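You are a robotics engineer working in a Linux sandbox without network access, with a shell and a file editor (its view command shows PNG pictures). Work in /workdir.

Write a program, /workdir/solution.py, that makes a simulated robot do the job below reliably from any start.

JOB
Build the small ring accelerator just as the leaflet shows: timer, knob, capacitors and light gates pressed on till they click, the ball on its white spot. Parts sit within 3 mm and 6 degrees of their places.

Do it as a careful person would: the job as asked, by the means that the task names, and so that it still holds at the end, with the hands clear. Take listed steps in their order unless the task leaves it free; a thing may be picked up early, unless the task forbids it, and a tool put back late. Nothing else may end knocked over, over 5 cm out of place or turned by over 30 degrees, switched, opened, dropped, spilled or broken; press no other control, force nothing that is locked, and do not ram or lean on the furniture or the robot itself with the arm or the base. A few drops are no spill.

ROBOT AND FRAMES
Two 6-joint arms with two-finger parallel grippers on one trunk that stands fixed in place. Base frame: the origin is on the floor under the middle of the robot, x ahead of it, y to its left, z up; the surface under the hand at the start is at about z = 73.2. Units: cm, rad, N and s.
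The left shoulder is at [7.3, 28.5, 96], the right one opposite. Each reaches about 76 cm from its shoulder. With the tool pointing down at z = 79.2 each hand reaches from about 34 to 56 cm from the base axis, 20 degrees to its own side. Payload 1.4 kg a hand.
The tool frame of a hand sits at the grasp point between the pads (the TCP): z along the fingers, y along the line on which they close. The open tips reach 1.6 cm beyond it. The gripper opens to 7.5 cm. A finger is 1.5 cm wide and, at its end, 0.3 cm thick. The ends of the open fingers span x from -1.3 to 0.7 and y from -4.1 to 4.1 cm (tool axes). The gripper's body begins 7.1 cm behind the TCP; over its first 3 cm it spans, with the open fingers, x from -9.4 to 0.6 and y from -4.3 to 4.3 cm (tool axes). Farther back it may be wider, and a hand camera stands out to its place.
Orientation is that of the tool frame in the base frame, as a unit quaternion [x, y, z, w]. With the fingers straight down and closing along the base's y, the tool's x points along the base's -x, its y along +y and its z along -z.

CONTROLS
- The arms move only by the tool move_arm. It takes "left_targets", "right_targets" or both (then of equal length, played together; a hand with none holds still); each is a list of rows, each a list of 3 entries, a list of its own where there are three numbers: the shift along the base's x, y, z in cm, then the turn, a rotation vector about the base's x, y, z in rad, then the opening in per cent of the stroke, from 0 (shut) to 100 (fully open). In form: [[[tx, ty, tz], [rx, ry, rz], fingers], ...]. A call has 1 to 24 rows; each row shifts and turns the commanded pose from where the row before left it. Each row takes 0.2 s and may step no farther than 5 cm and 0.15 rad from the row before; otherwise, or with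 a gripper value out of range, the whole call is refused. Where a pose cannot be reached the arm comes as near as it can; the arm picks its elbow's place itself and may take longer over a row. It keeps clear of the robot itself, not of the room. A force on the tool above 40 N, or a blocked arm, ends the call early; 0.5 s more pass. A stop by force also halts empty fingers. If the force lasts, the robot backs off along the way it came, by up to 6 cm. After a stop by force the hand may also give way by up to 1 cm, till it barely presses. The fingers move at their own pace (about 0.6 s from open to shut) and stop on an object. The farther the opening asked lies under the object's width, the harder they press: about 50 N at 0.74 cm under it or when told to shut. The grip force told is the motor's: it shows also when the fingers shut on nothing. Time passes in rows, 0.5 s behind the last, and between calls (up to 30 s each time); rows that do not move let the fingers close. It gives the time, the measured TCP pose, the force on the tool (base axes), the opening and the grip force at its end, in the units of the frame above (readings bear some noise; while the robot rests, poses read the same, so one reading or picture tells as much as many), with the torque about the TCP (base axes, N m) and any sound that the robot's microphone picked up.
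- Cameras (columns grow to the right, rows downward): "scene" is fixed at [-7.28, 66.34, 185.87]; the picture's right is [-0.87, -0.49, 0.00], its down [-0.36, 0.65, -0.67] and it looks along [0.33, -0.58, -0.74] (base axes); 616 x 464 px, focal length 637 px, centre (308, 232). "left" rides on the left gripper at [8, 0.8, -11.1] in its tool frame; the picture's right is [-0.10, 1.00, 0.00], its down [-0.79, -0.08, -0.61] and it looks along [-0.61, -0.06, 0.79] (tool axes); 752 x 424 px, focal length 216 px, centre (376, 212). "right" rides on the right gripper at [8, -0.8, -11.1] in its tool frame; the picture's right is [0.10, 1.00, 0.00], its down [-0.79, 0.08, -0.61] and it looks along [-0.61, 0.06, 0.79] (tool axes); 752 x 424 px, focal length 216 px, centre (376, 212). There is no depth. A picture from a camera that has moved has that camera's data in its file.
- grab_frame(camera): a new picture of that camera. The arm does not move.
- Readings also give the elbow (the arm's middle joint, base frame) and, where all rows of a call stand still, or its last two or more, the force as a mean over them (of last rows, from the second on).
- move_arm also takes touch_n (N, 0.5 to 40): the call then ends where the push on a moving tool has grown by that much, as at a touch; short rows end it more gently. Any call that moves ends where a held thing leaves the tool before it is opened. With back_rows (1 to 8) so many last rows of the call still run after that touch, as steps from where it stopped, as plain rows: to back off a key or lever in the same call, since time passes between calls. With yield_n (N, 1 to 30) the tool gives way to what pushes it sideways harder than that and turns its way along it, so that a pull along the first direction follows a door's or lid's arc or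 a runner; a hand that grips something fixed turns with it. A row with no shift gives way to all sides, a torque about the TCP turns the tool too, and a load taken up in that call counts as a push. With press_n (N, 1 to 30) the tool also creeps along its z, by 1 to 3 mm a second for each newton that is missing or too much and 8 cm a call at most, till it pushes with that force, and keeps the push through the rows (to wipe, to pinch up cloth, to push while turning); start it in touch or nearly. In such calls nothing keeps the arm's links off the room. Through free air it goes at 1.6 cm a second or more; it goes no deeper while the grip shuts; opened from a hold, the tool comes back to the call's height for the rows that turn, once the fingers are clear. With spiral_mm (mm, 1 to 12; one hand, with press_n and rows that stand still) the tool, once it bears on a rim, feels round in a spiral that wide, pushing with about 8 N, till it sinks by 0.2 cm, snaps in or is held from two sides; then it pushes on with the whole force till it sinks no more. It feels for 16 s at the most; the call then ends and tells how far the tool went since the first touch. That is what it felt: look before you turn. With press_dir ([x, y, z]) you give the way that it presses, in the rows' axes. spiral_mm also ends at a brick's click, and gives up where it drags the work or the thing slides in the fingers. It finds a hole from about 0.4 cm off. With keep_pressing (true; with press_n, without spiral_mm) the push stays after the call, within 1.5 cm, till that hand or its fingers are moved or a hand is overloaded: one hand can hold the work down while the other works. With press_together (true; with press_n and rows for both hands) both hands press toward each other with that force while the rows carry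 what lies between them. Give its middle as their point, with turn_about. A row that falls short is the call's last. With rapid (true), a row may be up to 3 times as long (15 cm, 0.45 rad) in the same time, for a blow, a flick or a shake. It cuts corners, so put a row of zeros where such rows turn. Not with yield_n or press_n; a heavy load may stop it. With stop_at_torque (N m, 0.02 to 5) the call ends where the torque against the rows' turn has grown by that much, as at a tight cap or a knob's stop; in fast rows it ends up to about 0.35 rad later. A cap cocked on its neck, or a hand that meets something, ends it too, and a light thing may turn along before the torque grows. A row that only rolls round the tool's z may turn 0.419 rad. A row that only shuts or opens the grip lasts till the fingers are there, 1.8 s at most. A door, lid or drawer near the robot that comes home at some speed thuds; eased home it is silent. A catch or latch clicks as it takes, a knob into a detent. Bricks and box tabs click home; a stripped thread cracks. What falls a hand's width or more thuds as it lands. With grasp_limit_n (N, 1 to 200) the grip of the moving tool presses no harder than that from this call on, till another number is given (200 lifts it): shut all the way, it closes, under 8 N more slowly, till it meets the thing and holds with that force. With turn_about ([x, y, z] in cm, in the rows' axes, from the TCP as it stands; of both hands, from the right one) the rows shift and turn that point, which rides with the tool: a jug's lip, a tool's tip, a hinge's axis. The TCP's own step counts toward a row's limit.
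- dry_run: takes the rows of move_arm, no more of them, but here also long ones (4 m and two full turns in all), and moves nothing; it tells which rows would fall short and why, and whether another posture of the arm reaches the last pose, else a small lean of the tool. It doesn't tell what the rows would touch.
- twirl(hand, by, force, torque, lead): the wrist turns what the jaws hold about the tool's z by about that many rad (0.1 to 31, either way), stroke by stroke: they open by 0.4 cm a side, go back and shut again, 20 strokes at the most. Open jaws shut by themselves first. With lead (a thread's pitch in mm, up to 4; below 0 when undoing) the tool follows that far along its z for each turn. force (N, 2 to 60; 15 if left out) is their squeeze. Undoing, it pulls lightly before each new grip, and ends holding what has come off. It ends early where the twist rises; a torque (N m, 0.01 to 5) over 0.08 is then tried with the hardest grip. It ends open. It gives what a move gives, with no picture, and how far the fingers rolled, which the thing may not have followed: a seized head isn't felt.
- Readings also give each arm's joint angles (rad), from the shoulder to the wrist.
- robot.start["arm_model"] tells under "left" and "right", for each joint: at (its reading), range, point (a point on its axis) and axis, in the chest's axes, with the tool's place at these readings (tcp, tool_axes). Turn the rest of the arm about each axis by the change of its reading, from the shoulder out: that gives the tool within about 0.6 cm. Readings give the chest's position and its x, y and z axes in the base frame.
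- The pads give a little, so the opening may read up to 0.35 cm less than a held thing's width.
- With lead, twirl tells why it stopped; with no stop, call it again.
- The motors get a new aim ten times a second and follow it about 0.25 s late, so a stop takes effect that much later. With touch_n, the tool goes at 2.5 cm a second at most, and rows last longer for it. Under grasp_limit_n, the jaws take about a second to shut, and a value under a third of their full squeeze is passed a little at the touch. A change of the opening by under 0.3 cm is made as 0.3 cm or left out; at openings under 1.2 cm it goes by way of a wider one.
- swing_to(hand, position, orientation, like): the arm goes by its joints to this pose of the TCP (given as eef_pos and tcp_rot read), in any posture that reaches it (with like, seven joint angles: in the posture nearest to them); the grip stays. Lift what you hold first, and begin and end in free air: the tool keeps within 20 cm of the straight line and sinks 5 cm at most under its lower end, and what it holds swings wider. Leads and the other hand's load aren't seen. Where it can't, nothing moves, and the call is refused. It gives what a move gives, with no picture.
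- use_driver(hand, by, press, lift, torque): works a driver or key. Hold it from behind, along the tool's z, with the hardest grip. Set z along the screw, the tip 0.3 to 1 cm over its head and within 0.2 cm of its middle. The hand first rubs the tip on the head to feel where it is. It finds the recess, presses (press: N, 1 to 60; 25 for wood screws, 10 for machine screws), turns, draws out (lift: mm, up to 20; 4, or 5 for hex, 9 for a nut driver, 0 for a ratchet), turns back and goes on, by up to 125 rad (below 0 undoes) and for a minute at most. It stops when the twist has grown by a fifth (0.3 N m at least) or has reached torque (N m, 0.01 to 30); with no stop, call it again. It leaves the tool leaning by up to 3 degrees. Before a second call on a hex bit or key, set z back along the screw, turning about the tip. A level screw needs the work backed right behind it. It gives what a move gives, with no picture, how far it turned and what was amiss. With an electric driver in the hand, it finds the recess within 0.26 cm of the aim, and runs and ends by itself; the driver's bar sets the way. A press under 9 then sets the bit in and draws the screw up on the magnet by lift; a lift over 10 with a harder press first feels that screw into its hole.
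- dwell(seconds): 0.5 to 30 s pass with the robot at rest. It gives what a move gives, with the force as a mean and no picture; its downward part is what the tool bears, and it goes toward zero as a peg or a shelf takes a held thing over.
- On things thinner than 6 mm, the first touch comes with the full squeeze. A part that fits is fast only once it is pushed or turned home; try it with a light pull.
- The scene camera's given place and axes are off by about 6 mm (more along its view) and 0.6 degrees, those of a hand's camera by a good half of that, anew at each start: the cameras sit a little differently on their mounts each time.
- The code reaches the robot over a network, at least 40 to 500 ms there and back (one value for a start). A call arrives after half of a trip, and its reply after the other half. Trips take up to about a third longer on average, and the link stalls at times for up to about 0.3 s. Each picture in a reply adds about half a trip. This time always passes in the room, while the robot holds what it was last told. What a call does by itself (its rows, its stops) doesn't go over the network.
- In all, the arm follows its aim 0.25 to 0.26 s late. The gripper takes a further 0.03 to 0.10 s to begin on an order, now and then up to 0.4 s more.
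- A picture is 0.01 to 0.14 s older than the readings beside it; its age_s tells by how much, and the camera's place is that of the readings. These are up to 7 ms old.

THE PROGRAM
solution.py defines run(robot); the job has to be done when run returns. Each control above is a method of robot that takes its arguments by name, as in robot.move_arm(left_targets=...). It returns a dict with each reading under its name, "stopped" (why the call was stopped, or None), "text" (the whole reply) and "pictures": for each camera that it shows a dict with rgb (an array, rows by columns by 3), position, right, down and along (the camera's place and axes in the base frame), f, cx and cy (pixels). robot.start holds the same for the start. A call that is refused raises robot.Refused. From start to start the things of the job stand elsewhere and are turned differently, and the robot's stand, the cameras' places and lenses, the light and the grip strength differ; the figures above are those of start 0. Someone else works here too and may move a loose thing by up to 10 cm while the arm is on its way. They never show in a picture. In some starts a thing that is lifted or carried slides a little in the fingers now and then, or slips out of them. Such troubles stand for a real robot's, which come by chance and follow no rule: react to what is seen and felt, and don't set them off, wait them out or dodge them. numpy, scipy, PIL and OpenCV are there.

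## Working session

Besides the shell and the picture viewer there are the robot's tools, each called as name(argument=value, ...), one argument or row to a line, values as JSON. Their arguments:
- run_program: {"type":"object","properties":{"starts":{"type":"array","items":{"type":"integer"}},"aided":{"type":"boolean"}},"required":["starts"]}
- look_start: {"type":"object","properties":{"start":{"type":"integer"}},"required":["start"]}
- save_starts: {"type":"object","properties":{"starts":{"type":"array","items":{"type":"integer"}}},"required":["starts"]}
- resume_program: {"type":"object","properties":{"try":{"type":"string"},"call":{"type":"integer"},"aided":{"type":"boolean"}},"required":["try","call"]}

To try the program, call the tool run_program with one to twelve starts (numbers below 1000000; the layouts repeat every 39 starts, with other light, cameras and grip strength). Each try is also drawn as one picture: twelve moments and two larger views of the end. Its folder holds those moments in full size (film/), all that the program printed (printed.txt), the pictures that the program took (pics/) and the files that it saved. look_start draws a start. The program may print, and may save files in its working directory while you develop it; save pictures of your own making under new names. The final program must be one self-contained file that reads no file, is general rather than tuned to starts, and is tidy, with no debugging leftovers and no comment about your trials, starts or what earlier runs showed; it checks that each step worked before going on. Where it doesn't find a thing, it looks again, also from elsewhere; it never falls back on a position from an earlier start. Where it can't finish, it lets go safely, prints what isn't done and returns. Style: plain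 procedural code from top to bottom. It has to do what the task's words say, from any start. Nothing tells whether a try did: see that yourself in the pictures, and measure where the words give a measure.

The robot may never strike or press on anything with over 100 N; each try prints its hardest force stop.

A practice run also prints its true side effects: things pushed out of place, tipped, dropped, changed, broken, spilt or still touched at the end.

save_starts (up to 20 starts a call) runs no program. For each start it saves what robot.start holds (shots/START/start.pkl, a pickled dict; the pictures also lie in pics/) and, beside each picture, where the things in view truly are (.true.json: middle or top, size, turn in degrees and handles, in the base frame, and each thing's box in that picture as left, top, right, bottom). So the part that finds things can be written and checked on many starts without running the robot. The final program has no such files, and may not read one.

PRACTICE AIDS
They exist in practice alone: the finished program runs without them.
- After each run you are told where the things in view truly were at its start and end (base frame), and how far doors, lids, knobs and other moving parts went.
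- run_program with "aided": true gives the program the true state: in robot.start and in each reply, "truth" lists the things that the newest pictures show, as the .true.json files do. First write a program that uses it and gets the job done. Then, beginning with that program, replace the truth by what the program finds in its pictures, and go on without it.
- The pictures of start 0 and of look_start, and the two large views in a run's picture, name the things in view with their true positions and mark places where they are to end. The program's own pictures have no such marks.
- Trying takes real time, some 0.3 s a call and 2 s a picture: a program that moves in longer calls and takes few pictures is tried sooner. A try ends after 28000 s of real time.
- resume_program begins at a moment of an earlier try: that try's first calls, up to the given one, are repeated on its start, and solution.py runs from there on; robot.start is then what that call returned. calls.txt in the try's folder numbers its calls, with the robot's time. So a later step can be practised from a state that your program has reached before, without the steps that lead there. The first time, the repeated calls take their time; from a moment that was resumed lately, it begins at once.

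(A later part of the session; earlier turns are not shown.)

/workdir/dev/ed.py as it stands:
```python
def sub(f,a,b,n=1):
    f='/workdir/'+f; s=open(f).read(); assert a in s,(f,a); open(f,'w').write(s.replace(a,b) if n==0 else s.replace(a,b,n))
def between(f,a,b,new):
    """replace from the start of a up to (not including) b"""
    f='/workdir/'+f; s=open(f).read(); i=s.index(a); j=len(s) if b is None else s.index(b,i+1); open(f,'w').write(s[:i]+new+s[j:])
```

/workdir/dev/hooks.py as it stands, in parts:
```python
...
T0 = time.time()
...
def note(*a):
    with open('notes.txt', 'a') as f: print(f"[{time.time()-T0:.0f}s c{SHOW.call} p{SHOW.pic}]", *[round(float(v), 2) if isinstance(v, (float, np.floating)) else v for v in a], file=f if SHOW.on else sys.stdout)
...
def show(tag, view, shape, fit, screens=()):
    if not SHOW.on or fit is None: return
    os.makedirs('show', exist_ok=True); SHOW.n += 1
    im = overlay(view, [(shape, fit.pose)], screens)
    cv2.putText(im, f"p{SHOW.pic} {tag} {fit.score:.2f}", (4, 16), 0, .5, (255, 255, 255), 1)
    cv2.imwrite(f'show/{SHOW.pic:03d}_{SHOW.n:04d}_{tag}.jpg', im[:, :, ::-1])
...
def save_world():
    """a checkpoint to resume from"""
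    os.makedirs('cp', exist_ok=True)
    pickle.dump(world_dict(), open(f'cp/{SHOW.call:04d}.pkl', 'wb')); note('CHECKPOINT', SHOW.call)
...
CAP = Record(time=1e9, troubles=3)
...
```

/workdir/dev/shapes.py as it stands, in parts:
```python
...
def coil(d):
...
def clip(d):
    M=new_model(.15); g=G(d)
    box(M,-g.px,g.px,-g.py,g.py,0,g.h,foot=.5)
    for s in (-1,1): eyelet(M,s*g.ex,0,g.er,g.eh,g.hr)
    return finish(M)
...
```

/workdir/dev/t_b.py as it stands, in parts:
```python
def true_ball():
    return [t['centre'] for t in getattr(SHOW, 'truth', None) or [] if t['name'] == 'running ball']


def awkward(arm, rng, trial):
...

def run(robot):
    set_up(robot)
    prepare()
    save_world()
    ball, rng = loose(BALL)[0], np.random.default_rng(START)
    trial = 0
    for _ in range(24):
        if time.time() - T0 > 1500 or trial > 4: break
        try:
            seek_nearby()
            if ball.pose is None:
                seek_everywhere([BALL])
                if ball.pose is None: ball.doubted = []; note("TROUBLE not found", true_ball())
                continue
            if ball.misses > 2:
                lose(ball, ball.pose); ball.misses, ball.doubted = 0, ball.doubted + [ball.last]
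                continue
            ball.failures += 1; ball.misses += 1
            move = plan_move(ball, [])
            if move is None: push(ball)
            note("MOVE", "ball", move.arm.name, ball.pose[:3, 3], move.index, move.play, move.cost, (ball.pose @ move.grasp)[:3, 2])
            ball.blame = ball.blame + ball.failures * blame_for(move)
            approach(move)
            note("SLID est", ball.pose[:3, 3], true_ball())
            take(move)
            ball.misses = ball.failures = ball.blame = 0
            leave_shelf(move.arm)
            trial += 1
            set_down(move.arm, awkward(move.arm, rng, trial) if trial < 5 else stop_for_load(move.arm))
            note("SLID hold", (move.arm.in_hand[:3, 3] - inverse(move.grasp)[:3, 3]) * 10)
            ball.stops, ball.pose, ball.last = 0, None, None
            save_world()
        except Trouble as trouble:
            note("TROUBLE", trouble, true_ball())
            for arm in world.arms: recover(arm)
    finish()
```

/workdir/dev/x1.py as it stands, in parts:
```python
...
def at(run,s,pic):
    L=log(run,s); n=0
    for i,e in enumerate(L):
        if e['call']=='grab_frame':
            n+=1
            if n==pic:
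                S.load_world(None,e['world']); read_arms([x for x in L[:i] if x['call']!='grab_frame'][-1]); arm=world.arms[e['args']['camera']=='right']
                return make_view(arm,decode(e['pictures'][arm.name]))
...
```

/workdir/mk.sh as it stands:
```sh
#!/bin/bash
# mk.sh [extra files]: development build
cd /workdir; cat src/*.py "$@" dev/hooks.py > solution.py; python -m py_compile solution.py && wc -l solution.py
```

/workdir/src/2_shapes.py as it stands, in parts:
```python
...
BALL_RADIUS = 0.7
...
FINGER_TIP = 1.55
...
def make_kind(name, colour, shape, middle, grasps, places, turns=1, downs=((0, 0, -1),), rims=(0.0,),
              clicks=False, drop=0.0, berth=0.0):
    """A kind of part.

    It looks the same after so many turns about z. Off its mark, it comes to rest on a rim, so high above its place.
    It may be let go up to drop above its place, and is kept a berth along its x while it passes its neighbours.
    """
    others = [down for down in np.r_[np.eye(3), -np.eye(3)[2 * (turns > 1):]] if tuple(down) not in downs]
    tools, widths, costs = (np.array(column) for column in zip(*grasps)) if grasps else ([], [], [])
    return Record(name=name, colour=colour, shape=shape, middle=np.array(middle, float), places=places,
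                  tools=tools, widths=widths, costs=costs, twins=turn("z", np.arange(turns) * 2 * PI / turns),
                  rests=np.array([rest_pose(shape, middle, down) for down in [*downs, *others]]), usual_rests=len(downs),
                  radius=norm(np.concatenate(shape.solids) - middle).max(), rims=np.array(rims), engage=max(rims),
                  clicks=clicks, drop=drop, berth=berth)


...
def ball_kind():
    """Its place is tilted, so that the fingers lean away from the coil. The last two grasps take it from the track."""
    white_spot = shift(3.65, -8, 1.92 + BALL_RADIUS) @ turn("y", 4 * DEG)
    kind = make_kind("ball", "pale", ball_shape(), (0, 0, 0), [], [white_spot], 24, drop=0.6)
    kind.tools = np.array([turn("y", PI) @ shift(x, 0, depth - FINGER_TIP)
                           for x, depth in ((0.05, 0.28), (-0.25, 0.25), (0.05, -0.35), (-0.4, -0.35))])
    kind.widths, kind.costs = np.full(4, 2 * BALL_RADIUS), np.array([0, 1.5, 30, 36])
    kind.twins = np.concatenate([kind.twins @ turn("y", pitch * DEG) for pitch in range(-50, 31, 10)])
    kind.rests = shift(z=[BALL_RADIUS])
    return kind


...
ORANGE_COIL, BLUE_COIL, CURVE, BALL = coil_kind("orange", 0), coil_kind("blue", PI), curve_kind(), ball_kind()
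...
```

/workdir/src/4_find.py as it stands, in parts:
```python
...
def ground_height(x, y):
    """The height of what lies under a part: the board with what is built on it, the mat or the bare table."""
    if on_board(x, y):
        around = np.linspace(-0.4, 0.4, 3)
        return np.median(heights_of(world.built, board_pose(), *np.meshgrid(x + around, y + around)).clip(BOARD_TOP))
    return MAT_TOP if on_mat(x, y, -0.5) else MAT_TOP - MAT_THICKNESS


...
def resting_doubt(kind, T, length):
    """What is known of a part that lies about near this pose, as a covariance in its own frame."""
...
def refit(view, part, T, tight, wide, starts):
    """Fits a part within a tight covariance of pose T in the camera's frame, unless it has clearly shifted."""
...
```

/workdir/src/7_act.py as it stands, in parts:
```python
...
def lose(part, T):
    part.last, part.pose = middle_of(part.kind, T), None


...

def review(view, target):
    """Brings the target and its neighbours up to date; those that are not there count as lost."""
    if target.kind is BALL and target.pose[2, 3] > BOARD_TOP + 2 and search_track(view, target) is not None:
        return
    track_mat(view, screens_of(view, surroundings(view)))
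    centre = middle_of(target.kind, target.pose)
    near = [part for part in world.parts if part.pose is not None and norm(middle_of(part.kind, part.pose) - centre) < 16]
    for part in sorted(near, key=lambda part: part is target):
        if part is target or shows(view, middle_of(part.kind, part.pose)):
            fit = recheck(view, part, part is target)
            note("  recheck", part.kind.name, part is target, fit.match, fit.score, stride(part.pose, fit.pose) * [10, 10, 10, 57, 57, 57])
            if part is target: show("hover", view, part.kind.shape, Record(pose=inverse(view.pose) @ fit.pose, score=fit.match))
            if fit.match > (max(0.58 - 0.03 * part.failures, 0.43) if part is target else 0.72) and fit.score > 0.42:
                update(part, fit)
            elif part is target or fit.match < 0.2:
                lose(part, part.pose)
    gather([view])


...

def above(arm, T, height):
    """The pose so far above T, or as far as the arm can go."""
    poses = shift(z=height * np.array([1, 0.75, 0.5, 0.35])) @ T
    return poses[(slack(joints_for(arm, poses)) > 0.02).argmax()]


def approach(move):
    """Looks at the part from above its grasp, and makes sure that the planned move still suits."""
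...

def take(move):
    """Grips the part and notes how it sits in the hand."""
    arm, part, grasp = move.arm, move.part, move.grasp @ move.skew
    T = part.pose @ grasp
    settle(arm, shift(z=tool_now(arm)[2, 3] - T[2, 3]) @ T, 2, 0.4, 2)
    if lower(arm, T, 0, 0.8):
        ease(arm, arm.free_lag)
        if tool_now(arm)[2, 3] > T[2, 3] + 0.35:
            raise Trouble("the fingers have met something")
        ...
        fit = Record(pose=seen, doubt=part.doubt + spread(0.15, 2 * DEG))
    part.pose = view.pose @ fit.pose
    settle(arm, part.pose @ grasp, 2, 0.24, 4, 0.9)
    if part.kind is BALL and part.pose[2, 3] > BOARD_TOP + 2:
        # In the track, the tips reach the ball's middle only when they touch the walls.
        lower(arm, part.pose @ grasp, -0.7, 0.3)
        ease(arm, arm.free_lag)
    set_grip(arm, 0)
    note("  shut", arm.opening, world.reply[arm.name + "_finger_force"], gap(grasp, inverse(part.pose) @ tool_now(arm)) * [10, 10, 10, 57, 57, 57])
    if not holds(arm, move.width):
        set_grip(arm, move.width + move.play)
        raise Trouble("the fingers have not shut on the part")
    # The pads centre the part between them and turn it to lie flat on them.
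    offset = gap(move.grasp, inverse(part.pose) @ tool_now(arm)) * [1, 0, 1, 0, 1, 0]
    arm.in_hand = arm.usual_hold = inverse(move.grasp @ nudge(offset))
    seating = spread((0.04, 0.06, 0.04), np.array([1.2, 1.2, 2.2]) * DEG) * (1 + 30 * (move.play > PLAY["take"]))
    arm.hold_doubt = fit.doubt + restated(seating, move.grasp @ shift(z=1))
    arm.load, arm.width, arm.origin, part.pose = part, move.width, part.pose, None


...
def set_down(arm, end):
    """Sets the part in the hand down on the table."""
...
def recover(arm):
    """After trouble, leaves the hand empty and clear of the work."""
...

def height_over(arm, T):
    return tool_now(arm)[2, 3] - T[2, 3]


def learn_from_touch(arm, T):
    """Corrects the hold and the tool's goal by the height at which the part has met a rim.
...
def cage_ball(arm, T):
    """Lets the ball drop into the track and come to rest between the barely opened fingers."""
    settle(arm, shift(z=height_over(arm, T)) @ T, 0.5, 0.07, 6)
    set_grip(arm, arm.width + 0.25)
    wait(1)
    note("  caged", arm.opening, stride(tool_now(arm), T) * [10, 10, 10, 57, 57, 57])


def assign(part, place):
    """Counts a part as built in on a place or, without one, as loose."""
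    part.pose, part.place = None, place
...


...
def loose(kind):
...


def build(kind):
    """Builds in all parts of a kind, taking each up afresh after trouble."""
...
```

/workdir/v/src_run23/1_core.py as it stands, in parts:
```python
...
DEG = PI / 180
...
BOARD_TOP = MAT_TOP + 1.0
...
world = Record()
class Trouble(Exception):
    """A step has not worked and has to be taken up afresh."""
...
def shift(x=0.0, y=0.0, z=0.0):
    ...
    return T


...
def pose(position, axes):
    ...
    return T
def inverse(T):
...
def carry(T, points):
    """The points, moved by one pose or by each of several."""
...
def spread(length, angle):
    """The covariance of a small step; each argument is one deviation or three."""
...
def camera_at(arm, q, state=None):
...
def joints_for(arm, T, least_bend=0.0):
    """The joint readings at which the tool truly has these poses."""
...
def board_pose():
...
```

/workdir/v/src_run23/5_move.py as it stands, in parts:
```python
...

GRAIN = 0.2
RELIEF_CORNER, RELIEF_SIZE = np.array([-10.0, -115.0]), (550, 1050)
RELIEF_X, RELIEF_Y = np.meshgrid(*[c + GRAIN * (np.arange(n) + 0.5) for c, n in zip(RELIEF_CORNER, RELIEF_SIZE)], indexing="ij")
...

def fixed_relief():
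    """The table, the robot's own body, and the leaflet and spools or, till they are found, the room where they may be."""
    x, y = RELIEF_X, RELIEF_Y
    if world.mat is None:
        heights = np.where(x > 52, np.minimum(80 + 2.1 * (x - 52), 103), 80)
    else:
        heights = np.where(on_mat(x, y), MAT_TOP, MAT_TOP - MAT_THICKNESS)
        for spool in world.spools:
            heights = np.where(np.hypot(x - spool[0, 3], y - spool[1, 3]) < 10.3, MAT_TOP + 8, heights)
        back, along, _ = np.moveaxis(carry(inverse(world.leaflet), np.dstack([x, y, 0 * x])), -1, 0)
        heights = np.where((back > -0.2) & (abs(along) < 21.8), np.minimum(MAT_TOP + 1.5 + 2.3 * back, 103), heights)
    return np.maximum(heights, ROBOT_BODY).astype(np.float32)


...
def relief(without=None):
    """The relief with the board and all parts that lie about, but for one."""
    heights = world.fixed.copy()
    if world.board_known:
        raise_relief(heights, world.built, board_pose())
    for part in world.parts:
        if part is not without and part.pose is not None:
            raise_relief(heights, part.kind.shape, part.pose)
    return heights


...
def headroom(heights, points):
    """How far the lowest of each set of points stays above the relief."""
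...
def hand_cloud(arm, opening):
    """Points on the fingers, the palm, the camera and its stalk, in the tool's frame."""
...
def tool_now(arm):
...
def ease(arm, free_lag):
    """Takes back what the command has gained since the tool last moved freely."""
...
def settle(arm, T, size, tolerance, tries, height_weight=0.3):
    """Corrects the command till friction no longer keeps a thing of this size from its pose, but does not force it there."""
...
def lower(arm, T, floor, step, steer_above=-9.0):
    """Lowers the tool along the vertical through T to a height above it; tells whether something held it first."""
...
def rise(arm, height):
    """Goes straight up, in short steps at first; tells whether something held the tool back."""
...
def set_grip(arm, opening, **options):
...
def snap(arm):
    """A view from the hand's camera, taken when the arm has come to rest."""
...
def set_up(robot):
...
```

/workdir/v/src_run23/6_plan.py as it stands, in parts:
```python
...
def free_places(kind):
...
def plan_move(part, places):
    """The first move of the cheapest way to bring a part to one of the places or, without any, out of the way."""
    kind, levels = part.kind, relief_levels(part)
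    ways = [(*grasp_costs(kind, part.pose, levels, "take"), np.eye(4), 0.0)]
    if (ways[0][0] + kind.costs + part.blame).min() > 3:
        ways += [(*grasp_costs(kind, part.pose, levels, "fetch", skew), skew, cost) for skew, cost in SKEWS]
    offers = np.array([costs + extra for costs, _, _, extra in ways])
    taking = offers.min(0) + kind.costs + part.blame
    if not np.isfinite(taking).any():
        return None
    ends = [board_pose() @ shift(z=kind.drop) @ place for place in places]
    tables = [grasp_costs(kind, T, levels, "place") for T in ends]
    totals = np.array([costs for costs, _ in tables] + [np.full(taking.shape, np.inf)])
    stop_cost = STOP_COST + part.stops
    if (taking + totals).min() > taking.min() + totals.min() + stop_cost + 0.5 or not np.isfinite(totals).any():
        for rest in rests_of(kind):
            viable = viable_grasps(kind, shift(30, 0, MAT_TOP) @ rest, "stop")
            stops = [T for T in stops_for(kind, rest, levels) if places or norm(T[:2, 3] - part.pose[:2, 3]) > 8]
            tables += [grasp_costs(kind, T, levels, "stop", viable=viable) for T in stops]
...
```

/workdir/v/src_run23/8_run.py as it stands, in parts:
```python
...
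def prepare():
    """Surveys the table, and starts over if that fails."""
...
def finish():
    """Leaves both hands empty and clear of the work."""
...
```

```bash
cd /workdir/dev; cp -r ../src ../v/src_run25; cat > e1.py <<'E'
from ed import *
sub('src/2_shapes.py','''    """Its place is tilted, so that the fingers lean away from the coil. The last two grasps take it from the track."""''',
 '''    """Its place is tilted, so that the fingers lean away from the coil. The last two grasps are for the track and such tight spots."""''')
sub('src/2_shapes.py','24, drop=0.6)','24, drop=0.85, squeeze=7)')
sub('src/2_shapes.py','((0.05, 0.28), (-0.25, 0.25),','((-0.02, 0.28), (-0.25, 0.25),')
sub('src/2_shapes.py','clicks=False, drop=0.0, berth=0.0):','clicks=False, drop=0.0, berth=0.0, squeeze=200):')
sub('src/2_shapes.py','clicks=clicks, drop=drop, berth=berth)','clicks=clicks, drop=drop, berth=berth, squeeze=squeeze)')
sub('src/2_shapes.py','''is kept a berth along its x while it passes its neighbours.
''','''is kept a berth along its x while it passes its neighbours.
    The squeeze on it is limited to so many newtons.
''')
sub('src/6_plan.py','shift(z=kind.drop) @ place','shift(z=0.7 * kind.drop) @ place')
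sub('src/5_move.py','def fixed_relief():','def fixed_relief(ball=None):')
sub('src/5_move.py','''        heights = np.where((back > -0.2)''','''        if ball is not None:
            # A ball that has rolled against the leaflet shows how far off its foot is at least.
            back -= np.clip((inverse(world.leaflet) @ ball.pose)[0, 3] + 1.65, 0, 2.2)
        heights = np.where((back > -0.2)''')
sub('src/5_move.py','''    heights = world.fixed.copy()
''','''    heights = fixed_relief(without) if without and without.kind is BALL and without.pose is not None else world.fixed.copy()
''')
between('src/7_act.py','def take(move):','    note("  shut"','''def look_between(arm, part):
    """Brings the part's pose up to date by a picture from its grasp, and gives the covariance."""
    view = snap(arm)
    seen = inverse(view.pose) @ part.pose
    fit = refit(view, part, seen, part.doubt + spread(0.05, 0.3 * DEG), resting_doubt(part.kind, part.pose, 0.4), [seen])
    show("grasp", view, part.kind.shape, fit)
    if fit.match < 0.35 and fit.score < 0.4 or fit.score < 0.2:
        if part.failures < 3:
            raise Trouble("the part does not show between the fingers")
        # Other parts may hide it from so low down; then it is left to the fingers to tell.
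        return part.doubt + spread(0.15, 2 * DEG)
    part.pose = view.pose @ fit.pose
    return fit.doubt


def straddle(arm, part, grasp):
    """Brings the open fingers from above to the grasp, and gives the covariance of the part's pose."""
    T = part.pose @ grasp
    if lower(arm, T, 0, 0.8):
        ease(arm, arm.free_lag)
        if height_over(arm, T) > 0.35:
            raise Trouble("the fingers have met something")
    settle(arm, T, 2, 0.2, 2)
    doubt = look_between(arm, part)
    settle(arm, part.pose @ grasp, 2, 0.24, 4, 0.9)
    if part.kind is BALL:
        # In the track, the tips reach the ball's middle only when they touch the walls.
        lower(arm, part.pose @ grasp, -0.7, 0.3)
        ease(arm, arm.free_lag)
    return doubt


def straddle_ball(arm, ball, grasp):
    """Sets the fingertips down on either side of the ball, and gives the covariance of its pose.

    A picture hardly tells how far off the ball lies; the height at which the tips meet the ground does.
    """
    sight_line = (ball.pose - camera_at(arm, arm.q))[:3, 3]
    for depth in (0.33, 0.28, 0.22, 0.15):
        T = ball.pose @ grasp
        if not lower(arm, T, 0.5, 0.8):
            settle(arm, shift(z=height_over(arm, T)) @ T, 1, 0.15, 3)
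            lower(arm, T, -1.6, 0.3)
        ease(arm, arm.free_lag)
        error = headroom(relief(ball), carry(tool_now(arm), hand_cloud(arm, arm.opening)))
        if abs(error) > 1:
            raise Trouble("the fingers have not met the ground")
        height = ground_height(*ball.pose[:2, 3]) + BALL_RADIUS + error
        ball.pose = shift(*sight_line * (height - ball.pose[2, 3]) / sight_line[2]) @ ball.pose
        doubt = look_between(arm, ball)
        x, y, z = (inverse(tool_now(arm)) @ ball.pose)[:3, 3]
        note("SLID touch", error, x, y, FINGER_TIP - z, arm.force)
        if abs(x + 0.15) < 0.8 - depth and abs(y) < 0.35 and z < FINGER_TIP - depth:
            return doubt
        rise(arm, 0.7)
    raise Trouble("the fingertips do not get round the ball")


def take(move):
    """Grips the part and notes how it sits in the hand."""
    arm, part, grasp = move.arm, move.part, move.grasp @ move.skew
    T = part.pose @ grasp
    settle(arm, shift(z=height_over(arm, T)) @ T, 2, 0.4, 2)
    doubt = (straddle_ball if part.kind is BALL and not in_track(part) else straddle)(arm, part, grasp)
    set_grip(arm, 0, grasp_limit_n=part.kind.squeeze)
''')
sub('src/7_act.py','arm.hold_doubt = fit.doubt + restated','arm.hold_doubt = doubt + restated')
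sub('src/7_act.py','''def height_over(arm, T):
    return tool_now(arm)[2, 3] - T[2, 3]


''','')
sub('src/7_act.py','''def above(arm, T, height):''','''def height_over(arm, T):
    return tool_now(arm)[2, 3] - T[2, 3]


def above(arm, T, height):''')
sub('src/7_act.py','''def review(view, target):''','''def in_track(part):
    return part.kind is BALL and part.pose[2, 3] > BOARD_TOP + 2


def review(view, target):''')
sub('src/7_act.py','if target.kind is BALL and target.pose[2, 3] > BOARD_TOP + 2 and search_track','if in_track(target) and search_track')
sub('src/7_act.py','set_grip(arm, arm.width + 0.25)','set_grip(arm, arm.width + 0.3)')
E
python e1.py; cd ..; ./mk.sh dev/t_b.py; cd dev; cat > x8.py <<'E'
from x1 import *
for s,pics in ((30,(24,26,85)),(108,(24,26)),(33,(24,25)),(111,(24,25))):
  for pic in pics:
    v=at(25,s,pic); p=[p for p in world.parts if p.kind is BALL][0]
    if p.pose is None: continue
    for q in world.parts:
        if q is not p: q.pose=None
    for dy in ((0,-8,10,20,30) if s==30 and pic==24 else (0,)):
        P=p.pose; p.pose=shift(y=dy)@P
        m=plan_move(p,free_places(BALL))
        T=m and p.pose@m.grasp@m.skew
        print(s,pic,p.pose[:3,3],m and (m.arm.name,int(m.index[1]),m.play,round(m.cost,1),T[:3,2],T[:3,1],joints_for(m.arm,T)[2].round(2),m.place is not None))
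        p.pose=P
E
python x8.py
```

```text
2780 solution.py
30 24 [ 68.79 -16.02  73.69] ('right', 1, 1.0, np.float64(3.5), array([ 0.64,  0.  , -0.77]), array([-0.,  1.,  0.]), np.float64(0.7), True)
30 24 [ 68.79 -24.02  73.69] ('right', 1, 1.0, np.float64(3.2), array([ 0.64,  0.  , -0.77]), array([-0.,  1.,  0.]), np.float64(0.9), True)
30 24 [68.79 -6.02 73.69] ('right', 2, 1.0, np.float64(31.5), array([ 0.74,  0.2 , -0.64]), array([-0.26,  0.97,  0.  ]), np.float64(0.92), True)
30 24 [68.79  3.98 73.69] ('left', 2, 2.2, np.float64(35.0), array([ 0.72, -0.2 , -0.66]), array([0.29, 0.96, 0.02]), np.float64(0.81), True)
30 24 [68.79 13.98 73.69] ('left', 1, 1.0, np.float64(3.8), array([ 0.64,  0.  , -0.77]), array([-0.,  1.,  0.]), np.float64(0.68), True)
30 26 [ 68.38 -15.93  73.68] ('right', 1, 1.0, np.float64(3.5), array([ 0.64,  0.  , -0.77]), array([-0.,  1.,  0.]), np.float64(0.75), True)
30 85 [ 68.88 -15.6   73.71] ('right', 0, 1.0, np.float64(2.4), array([ 0.62,  0.17, -0.77]), array([-0.26,  0.97,  0.  ]), np.float64(0.74), True)
108 24 [ 68.57 -16.34  73.69] ('right', 1, 1.0, np.float64(3.5), array([ 0.64, -0.  , -0.77]), array([0., 1., 0.]), np.float64(0.74), True)
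108 26 [ 68.47 -16.12  73.69] ('right', 1, 1.0, np.float64(3.5), array([ 0.64,  0.  , -0.77]), array([-0.,  1.,  0.]), np.float64(0.74), True)
111 25 [ 51.77 -82.35  73.71] ('right', 2, 1.0, np.float64(32.1), array([ 0.54, -0.54, -0.64]), array([ 0.71,  0.71, -0.  ]), np.float64(0.63), True)
```

```bash
cd /workdir/dev; cat > e1.py <<'E'
from ed import *
sub('src/2_shapes.py','((-0.02, 0.28), (-0.25, 0.25), (0.05, -0.35), (-0.4, -0.35))','((-0.02, 0.28), (-0.25, 0.25), (-0.3, 0.1), (0.05, -0.35), (-0.4, -0.35))')
sub('src/2_shapes.py','np.full(4, 2 * BALL_RADIUS), np.array([0, 1.5, 30, 36])','np.full(5, 2 * BALL_RADIUS), np.array([0, 1.5, 3, 30, 36])')
sub('src/2_shapes.py','The last two grasps are for the track and such tight spots.','The last two grasps take it from the track.')
sub('src/7_act.py','''        T = ball.pose @ grasp
        if not lower(arm, T, 0.5, 0.8):''','''        T = ball.pose @ pose((0, 0, 0), grasp[:3, :3]) @ shift(-0.05, 0, 0.4 - FINGER_TIP)
        if not lower(arm, T, 0.6, 0.8):''')
sub('src/5_move.py','[0, 3] + 1.65, 0, 2.2)','[0, 3] + GIVE.v, 0, 2.2)')
sub('src/5_move.py','GRAIN = 0.2','GRAIN = 0.2\nGIVE = Record(v=1.5)')
E
python e1.py; cd ..; ./mk.sh dev/t_b.py; cd dev; cat > x8.py <<'E'
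from x1 import *
v=at(25,30,24); p=[p for p in world.parts if p.kind is BALL][0]
for q in world.parts:
    if q is not p: q.pose=None
P=p.pose
for g in (1.3,1.4,1.5):
    GIVE.v=g; out=[]
    for dx in np.arange(-0.4,0.4,0.07):
        p.pose=shift(dx)@P
        m=plan_move(p,free_places(BALL)); T=m and p.pose@m.grasp@m.skew
        out.append(m and f"{int(m.index[1])}{'*'*(m.play>1)}/{m.cost:.0f}/{np.degrees(np.arcsin(T[0,1])):.0f}")
    print(g,out)
for s in (33,111):
  v=at(25,s,24); p=[p for p in world.parts if p.kind is BALL][0]
  for q in world.parts:
    if q is not p: q.pose=None
  for x in (49.8,50.6,51.4,52.2):
        p.pose=shift(x,-82.4,73.7)
        m=plan_move(p,free_places(BALL))
        T=m and p.pose@m.grasp@m.skew
        print(s,p.pose[:3,3],m and (m.arm.name,int(m.index[1]),m.play,round(m.cost,1),T[:3,2],T[:3,1],joints_for(m.arm,T)[2].round(2),m.place is not None))
E
python x8.py
```

```text
2781 solution.py
1.3 ['2/5/-0', '1/5/-0', '2/6/-0', '1/5/-0', '1/5/-0', '2/6/-0', '1/5/-0', '1/5/-0', '2/7/-0', '2/5/-0', '2/7/-0', '2/7/-0']
1.4 ['1/5/-0', '1/5/-0', '2/5/-0', '1/5/-0', '1/5/-0', '2/5/-0', '1/5/-0', '1/5/-0', '2/5/-0', '2/5/-0', '2/5/-0', '2/5/-0']
1.5 ['1/5/-0', '1/3/-0', '2/5/-0', '1/3/-0', '1/4/-0', '2/5/-0', '1/4/-0', '1/4/-0', '2/5/-0', '1/4/-0', '2/5/-0', '2/5/-0']
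33 [ 49.8 -82.4  73.7] ('right', 1, 1.0, np.float64(2.9), array([ 0.54, -0.54, -0.64]), array([0.71, 0.71, 0.  ]), np.float64(0.73), True)
33 [ 50.6 -82.4  73.7] ('right', 1, 1.0, np.float64(3.7), array([ 0.54, -0.54, -0.64]), array([0.71, 0.71, 0.  ]), np.float64(0.64), True)
33 [ 51.4 -82.4  73.7] ('right', 2, 1.0, np.float64(6.8), array([ 0.54, -0.54, -0.64]), array([0.71, 0.71, 0.  ]), np.float64(0.54), True)
33 [ 52.2 -82.4  73.7] ('right', 3, 1.0, np.float64(33.6), array([ 0.54, -0.54, -0.64]), array([0.71, 0.71, 0.  ]), np.float64(0.56), True)
111 [ 49.8 -82.4  73.7] ('right', 1, 1.0, np.float64(2.9), array([ 0.54, -0.54, -0.64]), array([0.71, 0.71, 0.  ]), np.float64(0.72), True)
111 [ 50.6 -82.4  73.7] ('right', 1, 1.0, np.float64(3.8), array([ 0.54, -0.54, -0.64]), array([0.71, 0.71, 0.  ]), np.float64(0.64), True)
111 [ 51.4 -82.4  73.7] ('right', 2, 1.0, np.float64(7.0), array([ 0.54, -0.54, -0.64]), array([0.71, 0.71, 0.  ]), np.float64(0.54), True)
111 [ 52.2 -82.4  73.7] ('right', 3, 1.0, np.float64(33.7), array([ 0.54, -0.54, -0.64]), array([0.71, 0.71, 0.  ]), np.float64(0.55), True)
```

```bash
cd /workdir/dev; cat > e1.py <<'E'
from ed import *
sub('src/5_move.py','[0, 3] + GIVE.v, 0, 2.2)','[0, 3] + 1.4, 0, 2)')
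sub('src/5_move.py','GRAIN = 0.2\nGIVE = Record(v=1.5)','GRAIN = 0.2')
between('dev/t_b.py','def run(robot):',None,'''def run(robot):
    CAP.time, CAP.troubles = 1300, 8
    set_up(robot)
    prepare()
    save_world()
    ball, rng = loose(BALL)[0], np.random.default_rng(START)
    build(ORANGE_COIL)
    for trial in range(4):
        build(BALL)
        note("SLID placed", ball.place is not None, true_ball(), (board_pose() @ BALL.places[0])[:3, 3])
        if ball.place is None or time.time() - T0 > 1000: break
        assign(ball, None); ball.pose, ball.doubt = board_pose() @ BALL.places[0], spread(0.1, 0.01)
        ball.failures = ball.blame = 0
        for _ in range(3):
            try:
                move = plan_move(ball, [])
                note("MOVE", "ball", move.arm.name, ball.pose[:3, 3], move.index, move.play, move.cost, (ball.pose @ move.grasp)[:3, 2])
                approach(move); take(move)
                set_down(move.arm, awkward(move.arm, rng, trial))
                note("SLID down", ball.pose[:3, 3], true_ball())
                ball.stops = 0
                lose(ball, ball.pose)
                break
            except Trouble as trouble:
                note("TROUBLE", trouble, true_ball())
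                for arm in world.arms: recover(arm)
                if ball.pose is None: break
    finish()
''')
E
python e1.py; cd ..; ./mk.sh dev/t_b.py
```

```text
2772 solution.py
```

run_program(
  starts=[30,108,33,111,98,99,2,10],
  aided=true,
)

```text
start 30: the program ran to its end; ended at 633 s after 414 calls; force stops 0; side effects: none; picture: runs/026_start30/film.png
truly, at the start (base frame, cm): ring board middle [44.9, 0.5, 74.7], turned -92.0 degrees; track curve middle [32.1, 28.9, 74.5], turned 18.0 degrees; track curve middle [41.3, 30.5, 74.5], turned -2.0 degrees; track curve middle [51.0, 32.4, 74.5], turned 10.0 degrees; track curve middle [63.5, 30.2, 74.5], turned 29.0 degrees; orange coil stage middle [49.1, -31.7, 75.6], turned 1.0 degrees; blue coil stage middle [37.0, -37.1, 75.6], turned 169.0 degrees; lock clip middle [37.2, 42.6, 74.9], turned -107.0 degrees; lock clip middle [31.6, 44.0, 74.9], turned -46.0 degrees; lock clip middle [49.3, 48.5, 74.9], turned -157.0 degrees; lock clip middle [55.0, 48.5, 74.9], turned -135.0 degrees; lock clip middle [31.5, 50.4, 74.9], turned 40.0 degrees; lock clip middle [61.1, 47.0, 74.9], turned 163.0 degrees; light gate middle [44.9, -25.2, 73.9], turned -9.0 degrees; light gate middle [64.0, -9.9, 73.9], turned 28.0 degrees; film capacitor middle [48.7, -49.7, 74.3], turned -90.0 degrees
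truly, at the end (base frame, cm): ring board middle [45.0, 0.5, 74.7], turned -92.0 degrees; track curve middle [32.1, 28.9, 74.5], turned 18.0 degrees; track curve middle [41.3, 30.5, 74.5], turned -2.0 degrees; track curve middle [51.0, 32.4, 74.5], turned 10.0 degrees; track curve middle [63.5, 30.2, 74.5], turned 29.0 degrees; orange coil stage middle [36.3, 0.8, 76.7], turned -93.0 degrees; blue coil stage middle [37.0, -37.1, 75.6], turned 169.0 degrees; lock clip middle [37.2, 42.6, 74.9], turned -107.0 degrees; lock clip middle [31.6, 44.0, 74.9], turned -46.0 degrees; lock clip middle [49.3, 48.5, 74.9], turned -157.0 degrees; lock clip middle [55.0, 48.5, 74.9], turned -135.0 degrees; lock clip middle [61.1, 47.0, 74.9], turned 163.0 degrees; running ball middle [36.8, -2.8, 76.9], turned -79.0 degrees; light gate middle [44.9, -25.2, 73.9], turned -9.0 degrees; light gate middle [64.0, -9.9, 73.9], turned 28.0 degrees; film capacitor middle [48.7, -49.7, 74.3], turned -90.0 degrees

start 108: the program ran to its end; ended at 589 s after 484 calls; force stops 0; side effects: none; picture: runs/026_start108/film.png
truly, at the start (base frame, cm): ring board middle [44.9, 0.5, 74.7], turned -92.0 degrees; track curve middle [32.1, 28.9, 74.5], turned 18.0 degrees; track curve middle [41.3, 30.5, 74.5], turned -2.0 degrees; track curve middle [51.0, 32.4, 74.5], turned 10.0 degrees; track curve middle [63.5, 30.2, 74.5], turned 29.0 degrees; orange coil stage middle [49.1, -31.7, 75.6], turned 1.0 degrees; blue coil stage middle [37.0, -37.1, 75.6], turned 169.0 degrees; lock clip middle [37.2, 42.6, 74.9], turned -107.0 degrees; lock clip middle [31.6, 44.0, 74.9], turned -46.0 degrees; lock clip middle [49.3, 48.5, 74.9], turned -157.0 degrees;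 lock clip middle [55.0, 48.5, 74.9], turned -135.0 degrees; lock clip middle [31.5, 50.4, 74.9], turned 40.0 degrees; lock clip middle [61.1, 47.0, 74.9], turned 163.0 degrees; light gate middle [44.9, -25.2, 73.9], turned -9.0 degrees; light gate middle [64.0, -9.9, 73.9], turned 28.0 degrees; film capacitor middle [48.7, -49.7, 74.3], turned -90.0 degrees
truly, at the end (base frame, cm): ring board middle [44.9, 0.5, 74.7], turned -92.0 degrees; track curve middle [32.1, 28.9, 74.5], turned 18.0 degrees; track curve middle [41.3, 30.5, 74.5], turned -2.0 degrees; track curve middle [51.0, 32.4, 74.5], turned 10.0 degrees; track curve middle [63.5, 30.2, 74.5], turned 29.0 degrees; orange coil stage middle [36.3, 0.9, 76.7], turned -92.0 degrees; blue coil stage middle [37.0, -37.1, 75.6], turned 169.0 degrees; lock clip middle [37.2, 42.6, 74.9], turned -107.0 degrees; lock clip middle [31.6, 44.0, 74.9], turned -46.0 degrees; lock clip middle [49.3, 48.5, 74.9], turned -157.0 degrees; lock clip middle [55.0, 48.5, 74.9], turned -135.0 degrees; lock clip middle [31.5, 50.4, 74.9], turned 40.0 degrees; lock clip middle [61.1, 47.0, 74.9], turned 163.0 degrees; running ball middle [25.9, -27.4, 73.7], turned 121.0 degrees; light gate middle [44.9, -25.2, 73.9], turned -9.0 degrees; light gate middle [64.0, -9.9, 73.9], turned 28.0 degrees

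start 33: the program ran to its end; ended at 477 s after 423 calls; force stops 0; side effects: none; picture: runs/026_start33/film.png
truly, at the start (base frame, cm): ring board middle [37.1, -29.6, 74.7], turned 87.0 degrees; track curve middle [42.7, 17.7, 74.5], turned 2.0 degrees; track curve middle [30.4, 1.2, 74.5], turned -15.0 degrees; track curve middle [43.9, -1.7, 74.5], turned -14.0 degrees; track curve middle [53.2, 2.4, 74.5], turned -3.0 degrees; orange coil stage middle [26.9, -56.8, 75.6], turned -101.0 degrees; blue coil stage middle [36.7, -68.7, 75.6], turned 22.0 degrees; lock clip middle [29.3, 12.5, 74.9], turned 156.0 degrees; lock clip middle [35.2, 19.4, 74.9], turned -23.0 degrees; lock clip middle [54.2, 20.9, 74.8], turned 176.0 degrees; lock clip middle [22.5, 6.4, 74.9], turned -102.0 degrees; lock clip middle [60.1, 17.8, 74.9], turned 3.0 degrees; lock clip middle [61.0, 2.0, 74.8], turned 109.0 degrees; light gate middle [56.6, -49.0, 73.9], turned -134.0 degrees; light gate middle [51.0, -58.1, 73.9], turned -140.0 degrees; film capacitor middle [43.4, -77.4, 74.3], turned -111.0 degrees
truly, at the end (base frame, cm): ring board middle [37.1, -29.6, 74.7], turned 87.0 degrees; track curve middle [42.7, 17.7, 74.5], turned 2.0 degrees; track curve middle [30.4, 1.2, 74.5], turned -15.0 degrees; track curve middle [43.9, -1.7, 74.5], turned -14.0 degrees; track curve middle [53.2, 2.4, 74.5], turned -3.0 degrees; orange coil stage middle [45.7, -30.0, 76.7], turned 87.0 degrees; blue coil stage middle [36.7, -68.7, 75.6], turned 22.0 degrees; lock clip middle [29.3, 12.5, 74.9], turned 156.0 degrees; lock clip middle [35.2, 19.4, 74.9], turned -23.0 degrees; lock clip middle [54.2, 20.9, 74.8], turned 176.0 degrees; lock clip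 middle [22.5, 6.4, 74.9], turned -102.0 degrees; lock clip middle [60.1, 17.8, 74.9], turned 3.0 degrees; lock clip middle [61.0, 2.0, 74.8], turned 109.0 degrees; running ball middle [66.2, -11.3, 73.7], turned 127.0 degrees; light gate middle [56.6, -49.0, 73.9], turned -134.0 degrees; light gate middle [51.0, -58.1, 73.9], turned -140.0 degrees

start 111: the program ran to its end; ended at 482 s after 415 calls; force stops 0; side effects: none; picture: runs/026_start111/film.png
truly, at the start (base frame, cm): ring board middle [37.1, -29.6, 74.7], turned 87.0 degrees; track curve middle [42.7, 17.7, 74.5], turned 2.0 degrees; track curve middle [30.4, 1.2, 74.5], turned -15.0 degrees; track curve middle [43.9, -1.7, 74.5], turned -14.0 degrees; track curve middle [53.2, 2.4, 74.5], turned -3.0 degrees; orange coil stage middle [26.9, -56.8, 75.6], turned -101.0 degrees; blue coil stage middle [36.7, -68.7, 75.6], turned 22.0 degrees; lock clip middle [29.3, 12.5, 74.9], turned 156.0 degrees; lock clip middle [35.2, 19.4, 74.9], turned -23.0 degrees; lock clip middle [54.2, 20.9, 74.8], turned 176.0 degrees; lock clip middle [22.5, 6.4, 74.9], turned -102.0 degrees; lock clip middle [60.1, 17.8, 74.9], turned 3.0 degrees; lock clip middle [61.0, 2.0, 74.8], turned 109.0 degrees; running ball middle [50.6, -82.3, 73.7], turned -47.0 degrees; light gate middle [56.6, -49.0, 73.9], turned -134.0 degrees; light gate middle [51.0, -58.1, 73.9], turned -140.0 degrees
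truly, at the end (base frame, cm): ring board middle [37.1, -29.6, 74.7], turned 87.0 degrees; track curve middle [42.7, 17.7, 74.5], turned 2.0 degrees; track curve middle [30.4, 1.2, 74.5], turned -15.0 degrees; track curve middle [43.9, -1.7, 74.5], turned -14.0 degrees; track curve middle [53.2, 2.4, 74.5], turned -3.0 degrees; orange coil stage middle [45.7, -30.1, 76.7], turned 87.0 degrees; blue coil stage middle [36.7, -68.7, 75.6], turned 22.0 degrees; lock clip middle [29.3, 12.5, 74.9], turned 156.0 degrees; lock clip middle [35.2, 19.4, 74.9], turned -23.0 degrees; lock clip middle [54.2, 20.9, 74.8], turned 176.0 degrees; lock clip middle [22.5, 6.4, 74.9], turned -102.0 degrees; lock clip middle [60.1, 17.8, 74.9], turned 3.0 degrees; lock clip middle [61.0, 2.0, 74.8], turned 109.0 degrees; running ball middle [63.9, -54.7, 73.7], turned -71.0 degrees; light gate middle [56.6, -49.0, 73.9], turned -134.0 degrees; light gate middle [51.0, -58.1, 73.9], turned -140.0 degrees

start 98: the program ran to its end; ended at 630 s after 523 calls; force stops 0; side effects: none; picture: runs/026_start98/film.png
truly, at the start (base frame, cm): ring board middle [34.6, -29.0, 74.7], turned 97.0 degrees; track curve middle [22.5, -0.3, 74.5], turned 10.0 degrees; track curve middle [31.4, 1.1, 74.5], turned -3.0 degrees; track curve middle [39.0, 1.8, 74.5], turned 2.0 degrees; track curve middle [49.7, 3.9, 74.5], turned 3.0 degrees; orange coil stage middle [38.9, -58.9, 75.6], turned -82.0 degrees; blue coil stage middle [22.7, -56.0, 75.6], turned -70.0 degrees; lock clip middle [20.7, 14.6, 74.9], turned 143.0 degrees; lock clip middle [47.7, 17.5, 74.9], turned -104.0 degrees; lock clip middle [35.9, 14.5, 74.9], turned 149.0 degrees; lock clip middle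 [30.1, 15.9, 74.9], turned -50.0 degrees; lock clip middle [58.3, 7.7, 74.7], turned -49.0 degrees; lock clip middle [53.4, 21.3, 74.8], turned 162.0 degrees; running ball middle [45.4, -76.4, 73.9], turned -148.0 degrees; light gate middle [36.2, -77.6, 73.9], turned -131.0 degrees; light gate middle [54.6, -65.9, 73.9], turned 84.0 degrees
truly, at the end (base frame, cm): ring board middle [34.6, -29.0, 74.7], turned 97.0 degrees; track curve middle [22.5, -0.3, 74.5], turned 10.0 degrees; track curve middle [31.4, 1.1, 74.5], turned -3.0 degrees; track curve middle [39.0, 1.8, 74.5], turned 2.0 degrees; track curve middle [49.7, 3.9, 74.5], turned 3.0 degrees; orange coil stage middle [43.2, -28.0, 76.7], turned 97.0 degrees; blue coil stage middle [22.7, -56.0, 75.6], turned -70.0 degrees; lock clip middle [20.7, 14.6, 74.9], turned 143.0 degrees; lock clip middle [47.7, 17.5, 74.9], turned -104.0 degrees; lock clip middle [35.9, 14.5, 74.9], turned 149.0 degrees; lock clip middle [30.1, 15.9, 74.9], turned -50.0 degrees; lock clip middle [58.3, 7.7, 74.7], turned -49.0 degrees; lock clip middle [53.4, 21.3, 74.8], turned 162.0 degrees; running ball middle [42.1, -24.5, 76.9], turned -76.0 degrees; light gate middle [36.2, -77.6, 73.9], turned -131.0 degrees; light gate middle [54.6, -65.9, 73.9], turned 84.0 degrees

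start 99: the program ran to its end; ended at 489 s after 356 calls; force stops 0; side effects: none; picture: runs/026_start99/film.png
truly, at the start (base frame, cm): ring board middle [38.4, -33.8, 74.7], turned -91.0 degrees; track curve middle [21.6, -5.1, 74.5], turned 158.0 degrees; track curve middle [31.0, -6.3, 74.5], turned 1.0 degrees; track curve middle [44.3, 1.4, 74.5], turned 12.0 degrees; track curve middle [55.3, -2.7, 74.5], turned 1.0 degrees; orange coil stage middle [39.0, -63.5, 75.6], turned -177.0 degrees; blue coil stage middle [23.3, -59.0, 75.6], turned 76.0 degrees; lock clip middle [33.8, 14.6, 74.9], turned 124.0 degrees; lock clip middle [39.4, 16.7, 74.8], turned 71.0 degrees; lock clip middle [42.1, -11.1, 74.9], turned 157.0 degrees; lock clip middle [52.2, 15.4, 74.9], turned -50.0 degrees; lock clip middle [35.9, 6.5, 74.9], turned 113.0 degrees; lock clip middle [25.8, 9.0, 74.9], turned 6.0 degrees; running ball middle [57.7, -74.5, 73.7], turned -59.0 degrees; light gate middle [26.5, -73.8, 73.9], turned -29.0 degrees; light gate middle [29.8, -80.3, 73.9], turned -105.0 degrees
truly, at the end (base frame, cm): ring board middle [38.4, -33.8, 74.7], turned -91.0 degrees; track curve middle [21.6, -5.1, 74.5], turned 158.0 degrees; track curve middle [31.0, -6.3, 74.5], turned 1.0 degrees; track curve middle [44.3, 1.4, 74.5], turned 12.0 degrees; track curve middle [55.3, -2.7, 74.5], turned 1.0 degrees; orange coil stage middle [29.7, -33.8, 76.7], turned -91.0 degrees; blue coil stage middle [23.3, -59.0, 75.6], turned 76.0 degrees; lock clip middle [33.8, 14.6, 74.9], turned 124.0 degrees; lock clip middle [39.4, 16.7, 74.8], turned 71.0 degrees; lock clip middle [42.1, -11.1, 74.9], turned 157.0 degrees; lock clip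 middle [52.2, 15.4, 74.9], turned -50.0 degrees; lock clip middle [35.9, 6.5, 74.9], turned 113.0 degrees; lock clip middle [25.8, 9.0, 74.9], turned 6.0 degrees; light gate middle [26.5, -73.8, 73.9], turned -29.0 degrees; light gate middle [29.8, -80.3, 73.9], turned -105.0 degrees; film capacitor middle [41.1, -55.5, 74.3], turned -90.0 degrees

start 2: the program ran to its end; ended at 479 s after 399 calls; force stops 0; side effects: none; picture: runs/026_start2/film.png
truly, at the start (base frame, cm): ring board middle [41.9, -13.5, 74.7], turned 179.0 degrees; track curve middle [28.1, 10.1, 74.5], turned -172.0 degrees; track curve middle [37.4, 12.5, 74.5], turned 2.0 degrees; track curve middle [45.3, 15.3, 74.5], turned 1.0 degrees; track curve middle [52.9, 14.1, 74.5], turned 2.0 degrees; orange coil stage middle [35.8, -44.8, 75.6], turned -103.0 degrees; blue coil stage middle [52.3, -33.0, 75.6], turned -155.0 degrees; lock clip middle [23.9, 22.9, 74.9], turned -100.0 degrees; lock clip middle [61.6, 29.4, 74.8], turned 53.0 degrees; lock clip middle [63.2, 8.5, 74.7], turned 102.0 degrees; lock clip middle [46.8, 29.5, 74.9], turned 148.0 degrees; lock clip middle [35.2, 28.0, 74.9], turned 11.0 degrees; lock clip middle [26.9, 30.4, 74.9], turned 174.0 degrees; running ball middle [62.0, -59.2, 73.7], turned 102.0 degrees; light gate middle [29.2, -33.1, 73.9], turned -68.0 degrees; light gate middle [31.5, -63.4, 73.9], turned 72.0 degrees
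truly, at the end (base frame, cm): ring board middle [41.9, -13.5, 74.7], turned 179.0 degrees; track curve middle [28.1, 10.1, 74.5], turned -172.0 degrees; track curve middle [37.4, 12.5, 74.5], turned 2.0 degrees; track curve middle [45.3, 15.3, 74.5], turned 1.0 degrees; track curve middle [52.9, 14.1, 74.5], turned 2.0 degrees; orange coil stage middle [42.0, -4.9, 76.7], turned 179.0 degrees; blue coil stage middle [52.3, -33.0, 75.6], turned -155.0 degrees; lock clip middle [23.9, 22.9, 74.9], turned -100.0 degrees; lock clip middle [61.6, 29.4, 74.8], turned 53.0 degrees; lock clip middle [63.2, 8.5, 74.7], turned 102.0 degrees; lock clip middle [35.2, 28.0, 74.9], turned 11.0 degrees; lock clip middle [26.9, 30.4, 74.9], turned 174.0 degrees; running ball middle [31.9, -8.9, 75.0], turned 4.0 degrees; light gate middle [29.2, -33.1, 73.9], turned -68.0 degrees; light gate middle [31.5, -63.4, 73.9], turned 72.0 degrees; film capacitor middle [39.3, -58.1, 74.3], turned 70.0 degrees

start 10: the program ran to its end; ended at 648 s after 437 calls; force stops 0; side effects: none; picture: runs/026_start10/film.png
truly, at the start (base frame, cm): ring board middle [35.8, -23.7, 74.7], turned -92.0 degrees; track curve middle [23.3, 6.0, 74.5], turned 0.0 degrees; track curve middle [31.9, 5.2, 74.5], turned -3.0 degrees; track curve middle [41.9, 4.1, 74.5], turned 4.0 degrees; track curve middle [49.9, 24.9, 74.5], turned -148.0 degrees; orange coil stage middle [23.4, -69.0, 75.6], turned 3.0 degrees; blue coil stage middle [24.0, -50.8, 75.6], turned -55.0 degrees; lock clip middle [38.8, 26.7, 74.8], turned 119.0 degrees; lock clip middle [48.6, 10.0, 74.9], turned -47.0 degrees; lock clip middle [18.9, -12.0, 74.9], turned 119.0 degrees; lock clip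 middle [56.1, 2.5, 74.8], turned 157.0 degrees; lock clip middle [35.5, 16.7, 74.9], turned -109.0 degrees; lock clip middle [54.3, -4.6, 74.9], turned 170.0 degrees; running ball middle [17.0, -63.0, 73.9], turned -17.0 degrees; light gate middle [52.9, -39.9, 73.9], turned -139.0 degrees; light gate middle [48.4, -72.5, 73.9], turned 176.0 degrees
truly, at the end (base frame, cm): ring board middle [35.8, -23.7, 74.7], turned -92.0 degrees; track curve middle [23.3, 6.0, 74.5], turned 0.0 degrees; track curve middle [31.9, 5.2, 74.5], turned -3.0 degrees; track curve middle [41.9, 4.1, 74.5], turned 4.0 degrees; track curve middle [49.9, 24.9, 74.5], turned -148.0 degrees; orange coil stage middle [27.2, -23.5, 76.7], turned -92.0 degrees; blue coil stage middle [24.0, -50.8, 75.6], turned -55.0 degrees; lock clip middle [38.8, 26.7, 74.8], turned 119.0 degrees; lock clip middle [48.6, 10.0, 74.9], turned -47.0 degrees; lock clip middle [18.9, -12.0, 74.9], turned 119.0 degrees; lock clip middle [56.1, 2.5, 74.8], turned 157.0 degrees; lock clip middle [35.5, 16.7, 74.9], turned -109.0 degrees; lock clip middle [54.3, -4.6, 74.9], turned 170.0 degrees; running ball middle [31.3, -61.0, 73.9], turned -82.0 degrees; light gate middle [52.9, -39.9, 73.9], turned -139.0 degrees; light gate middle [48.4, -72.5, 73.9], turned 176.0 degrees
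```

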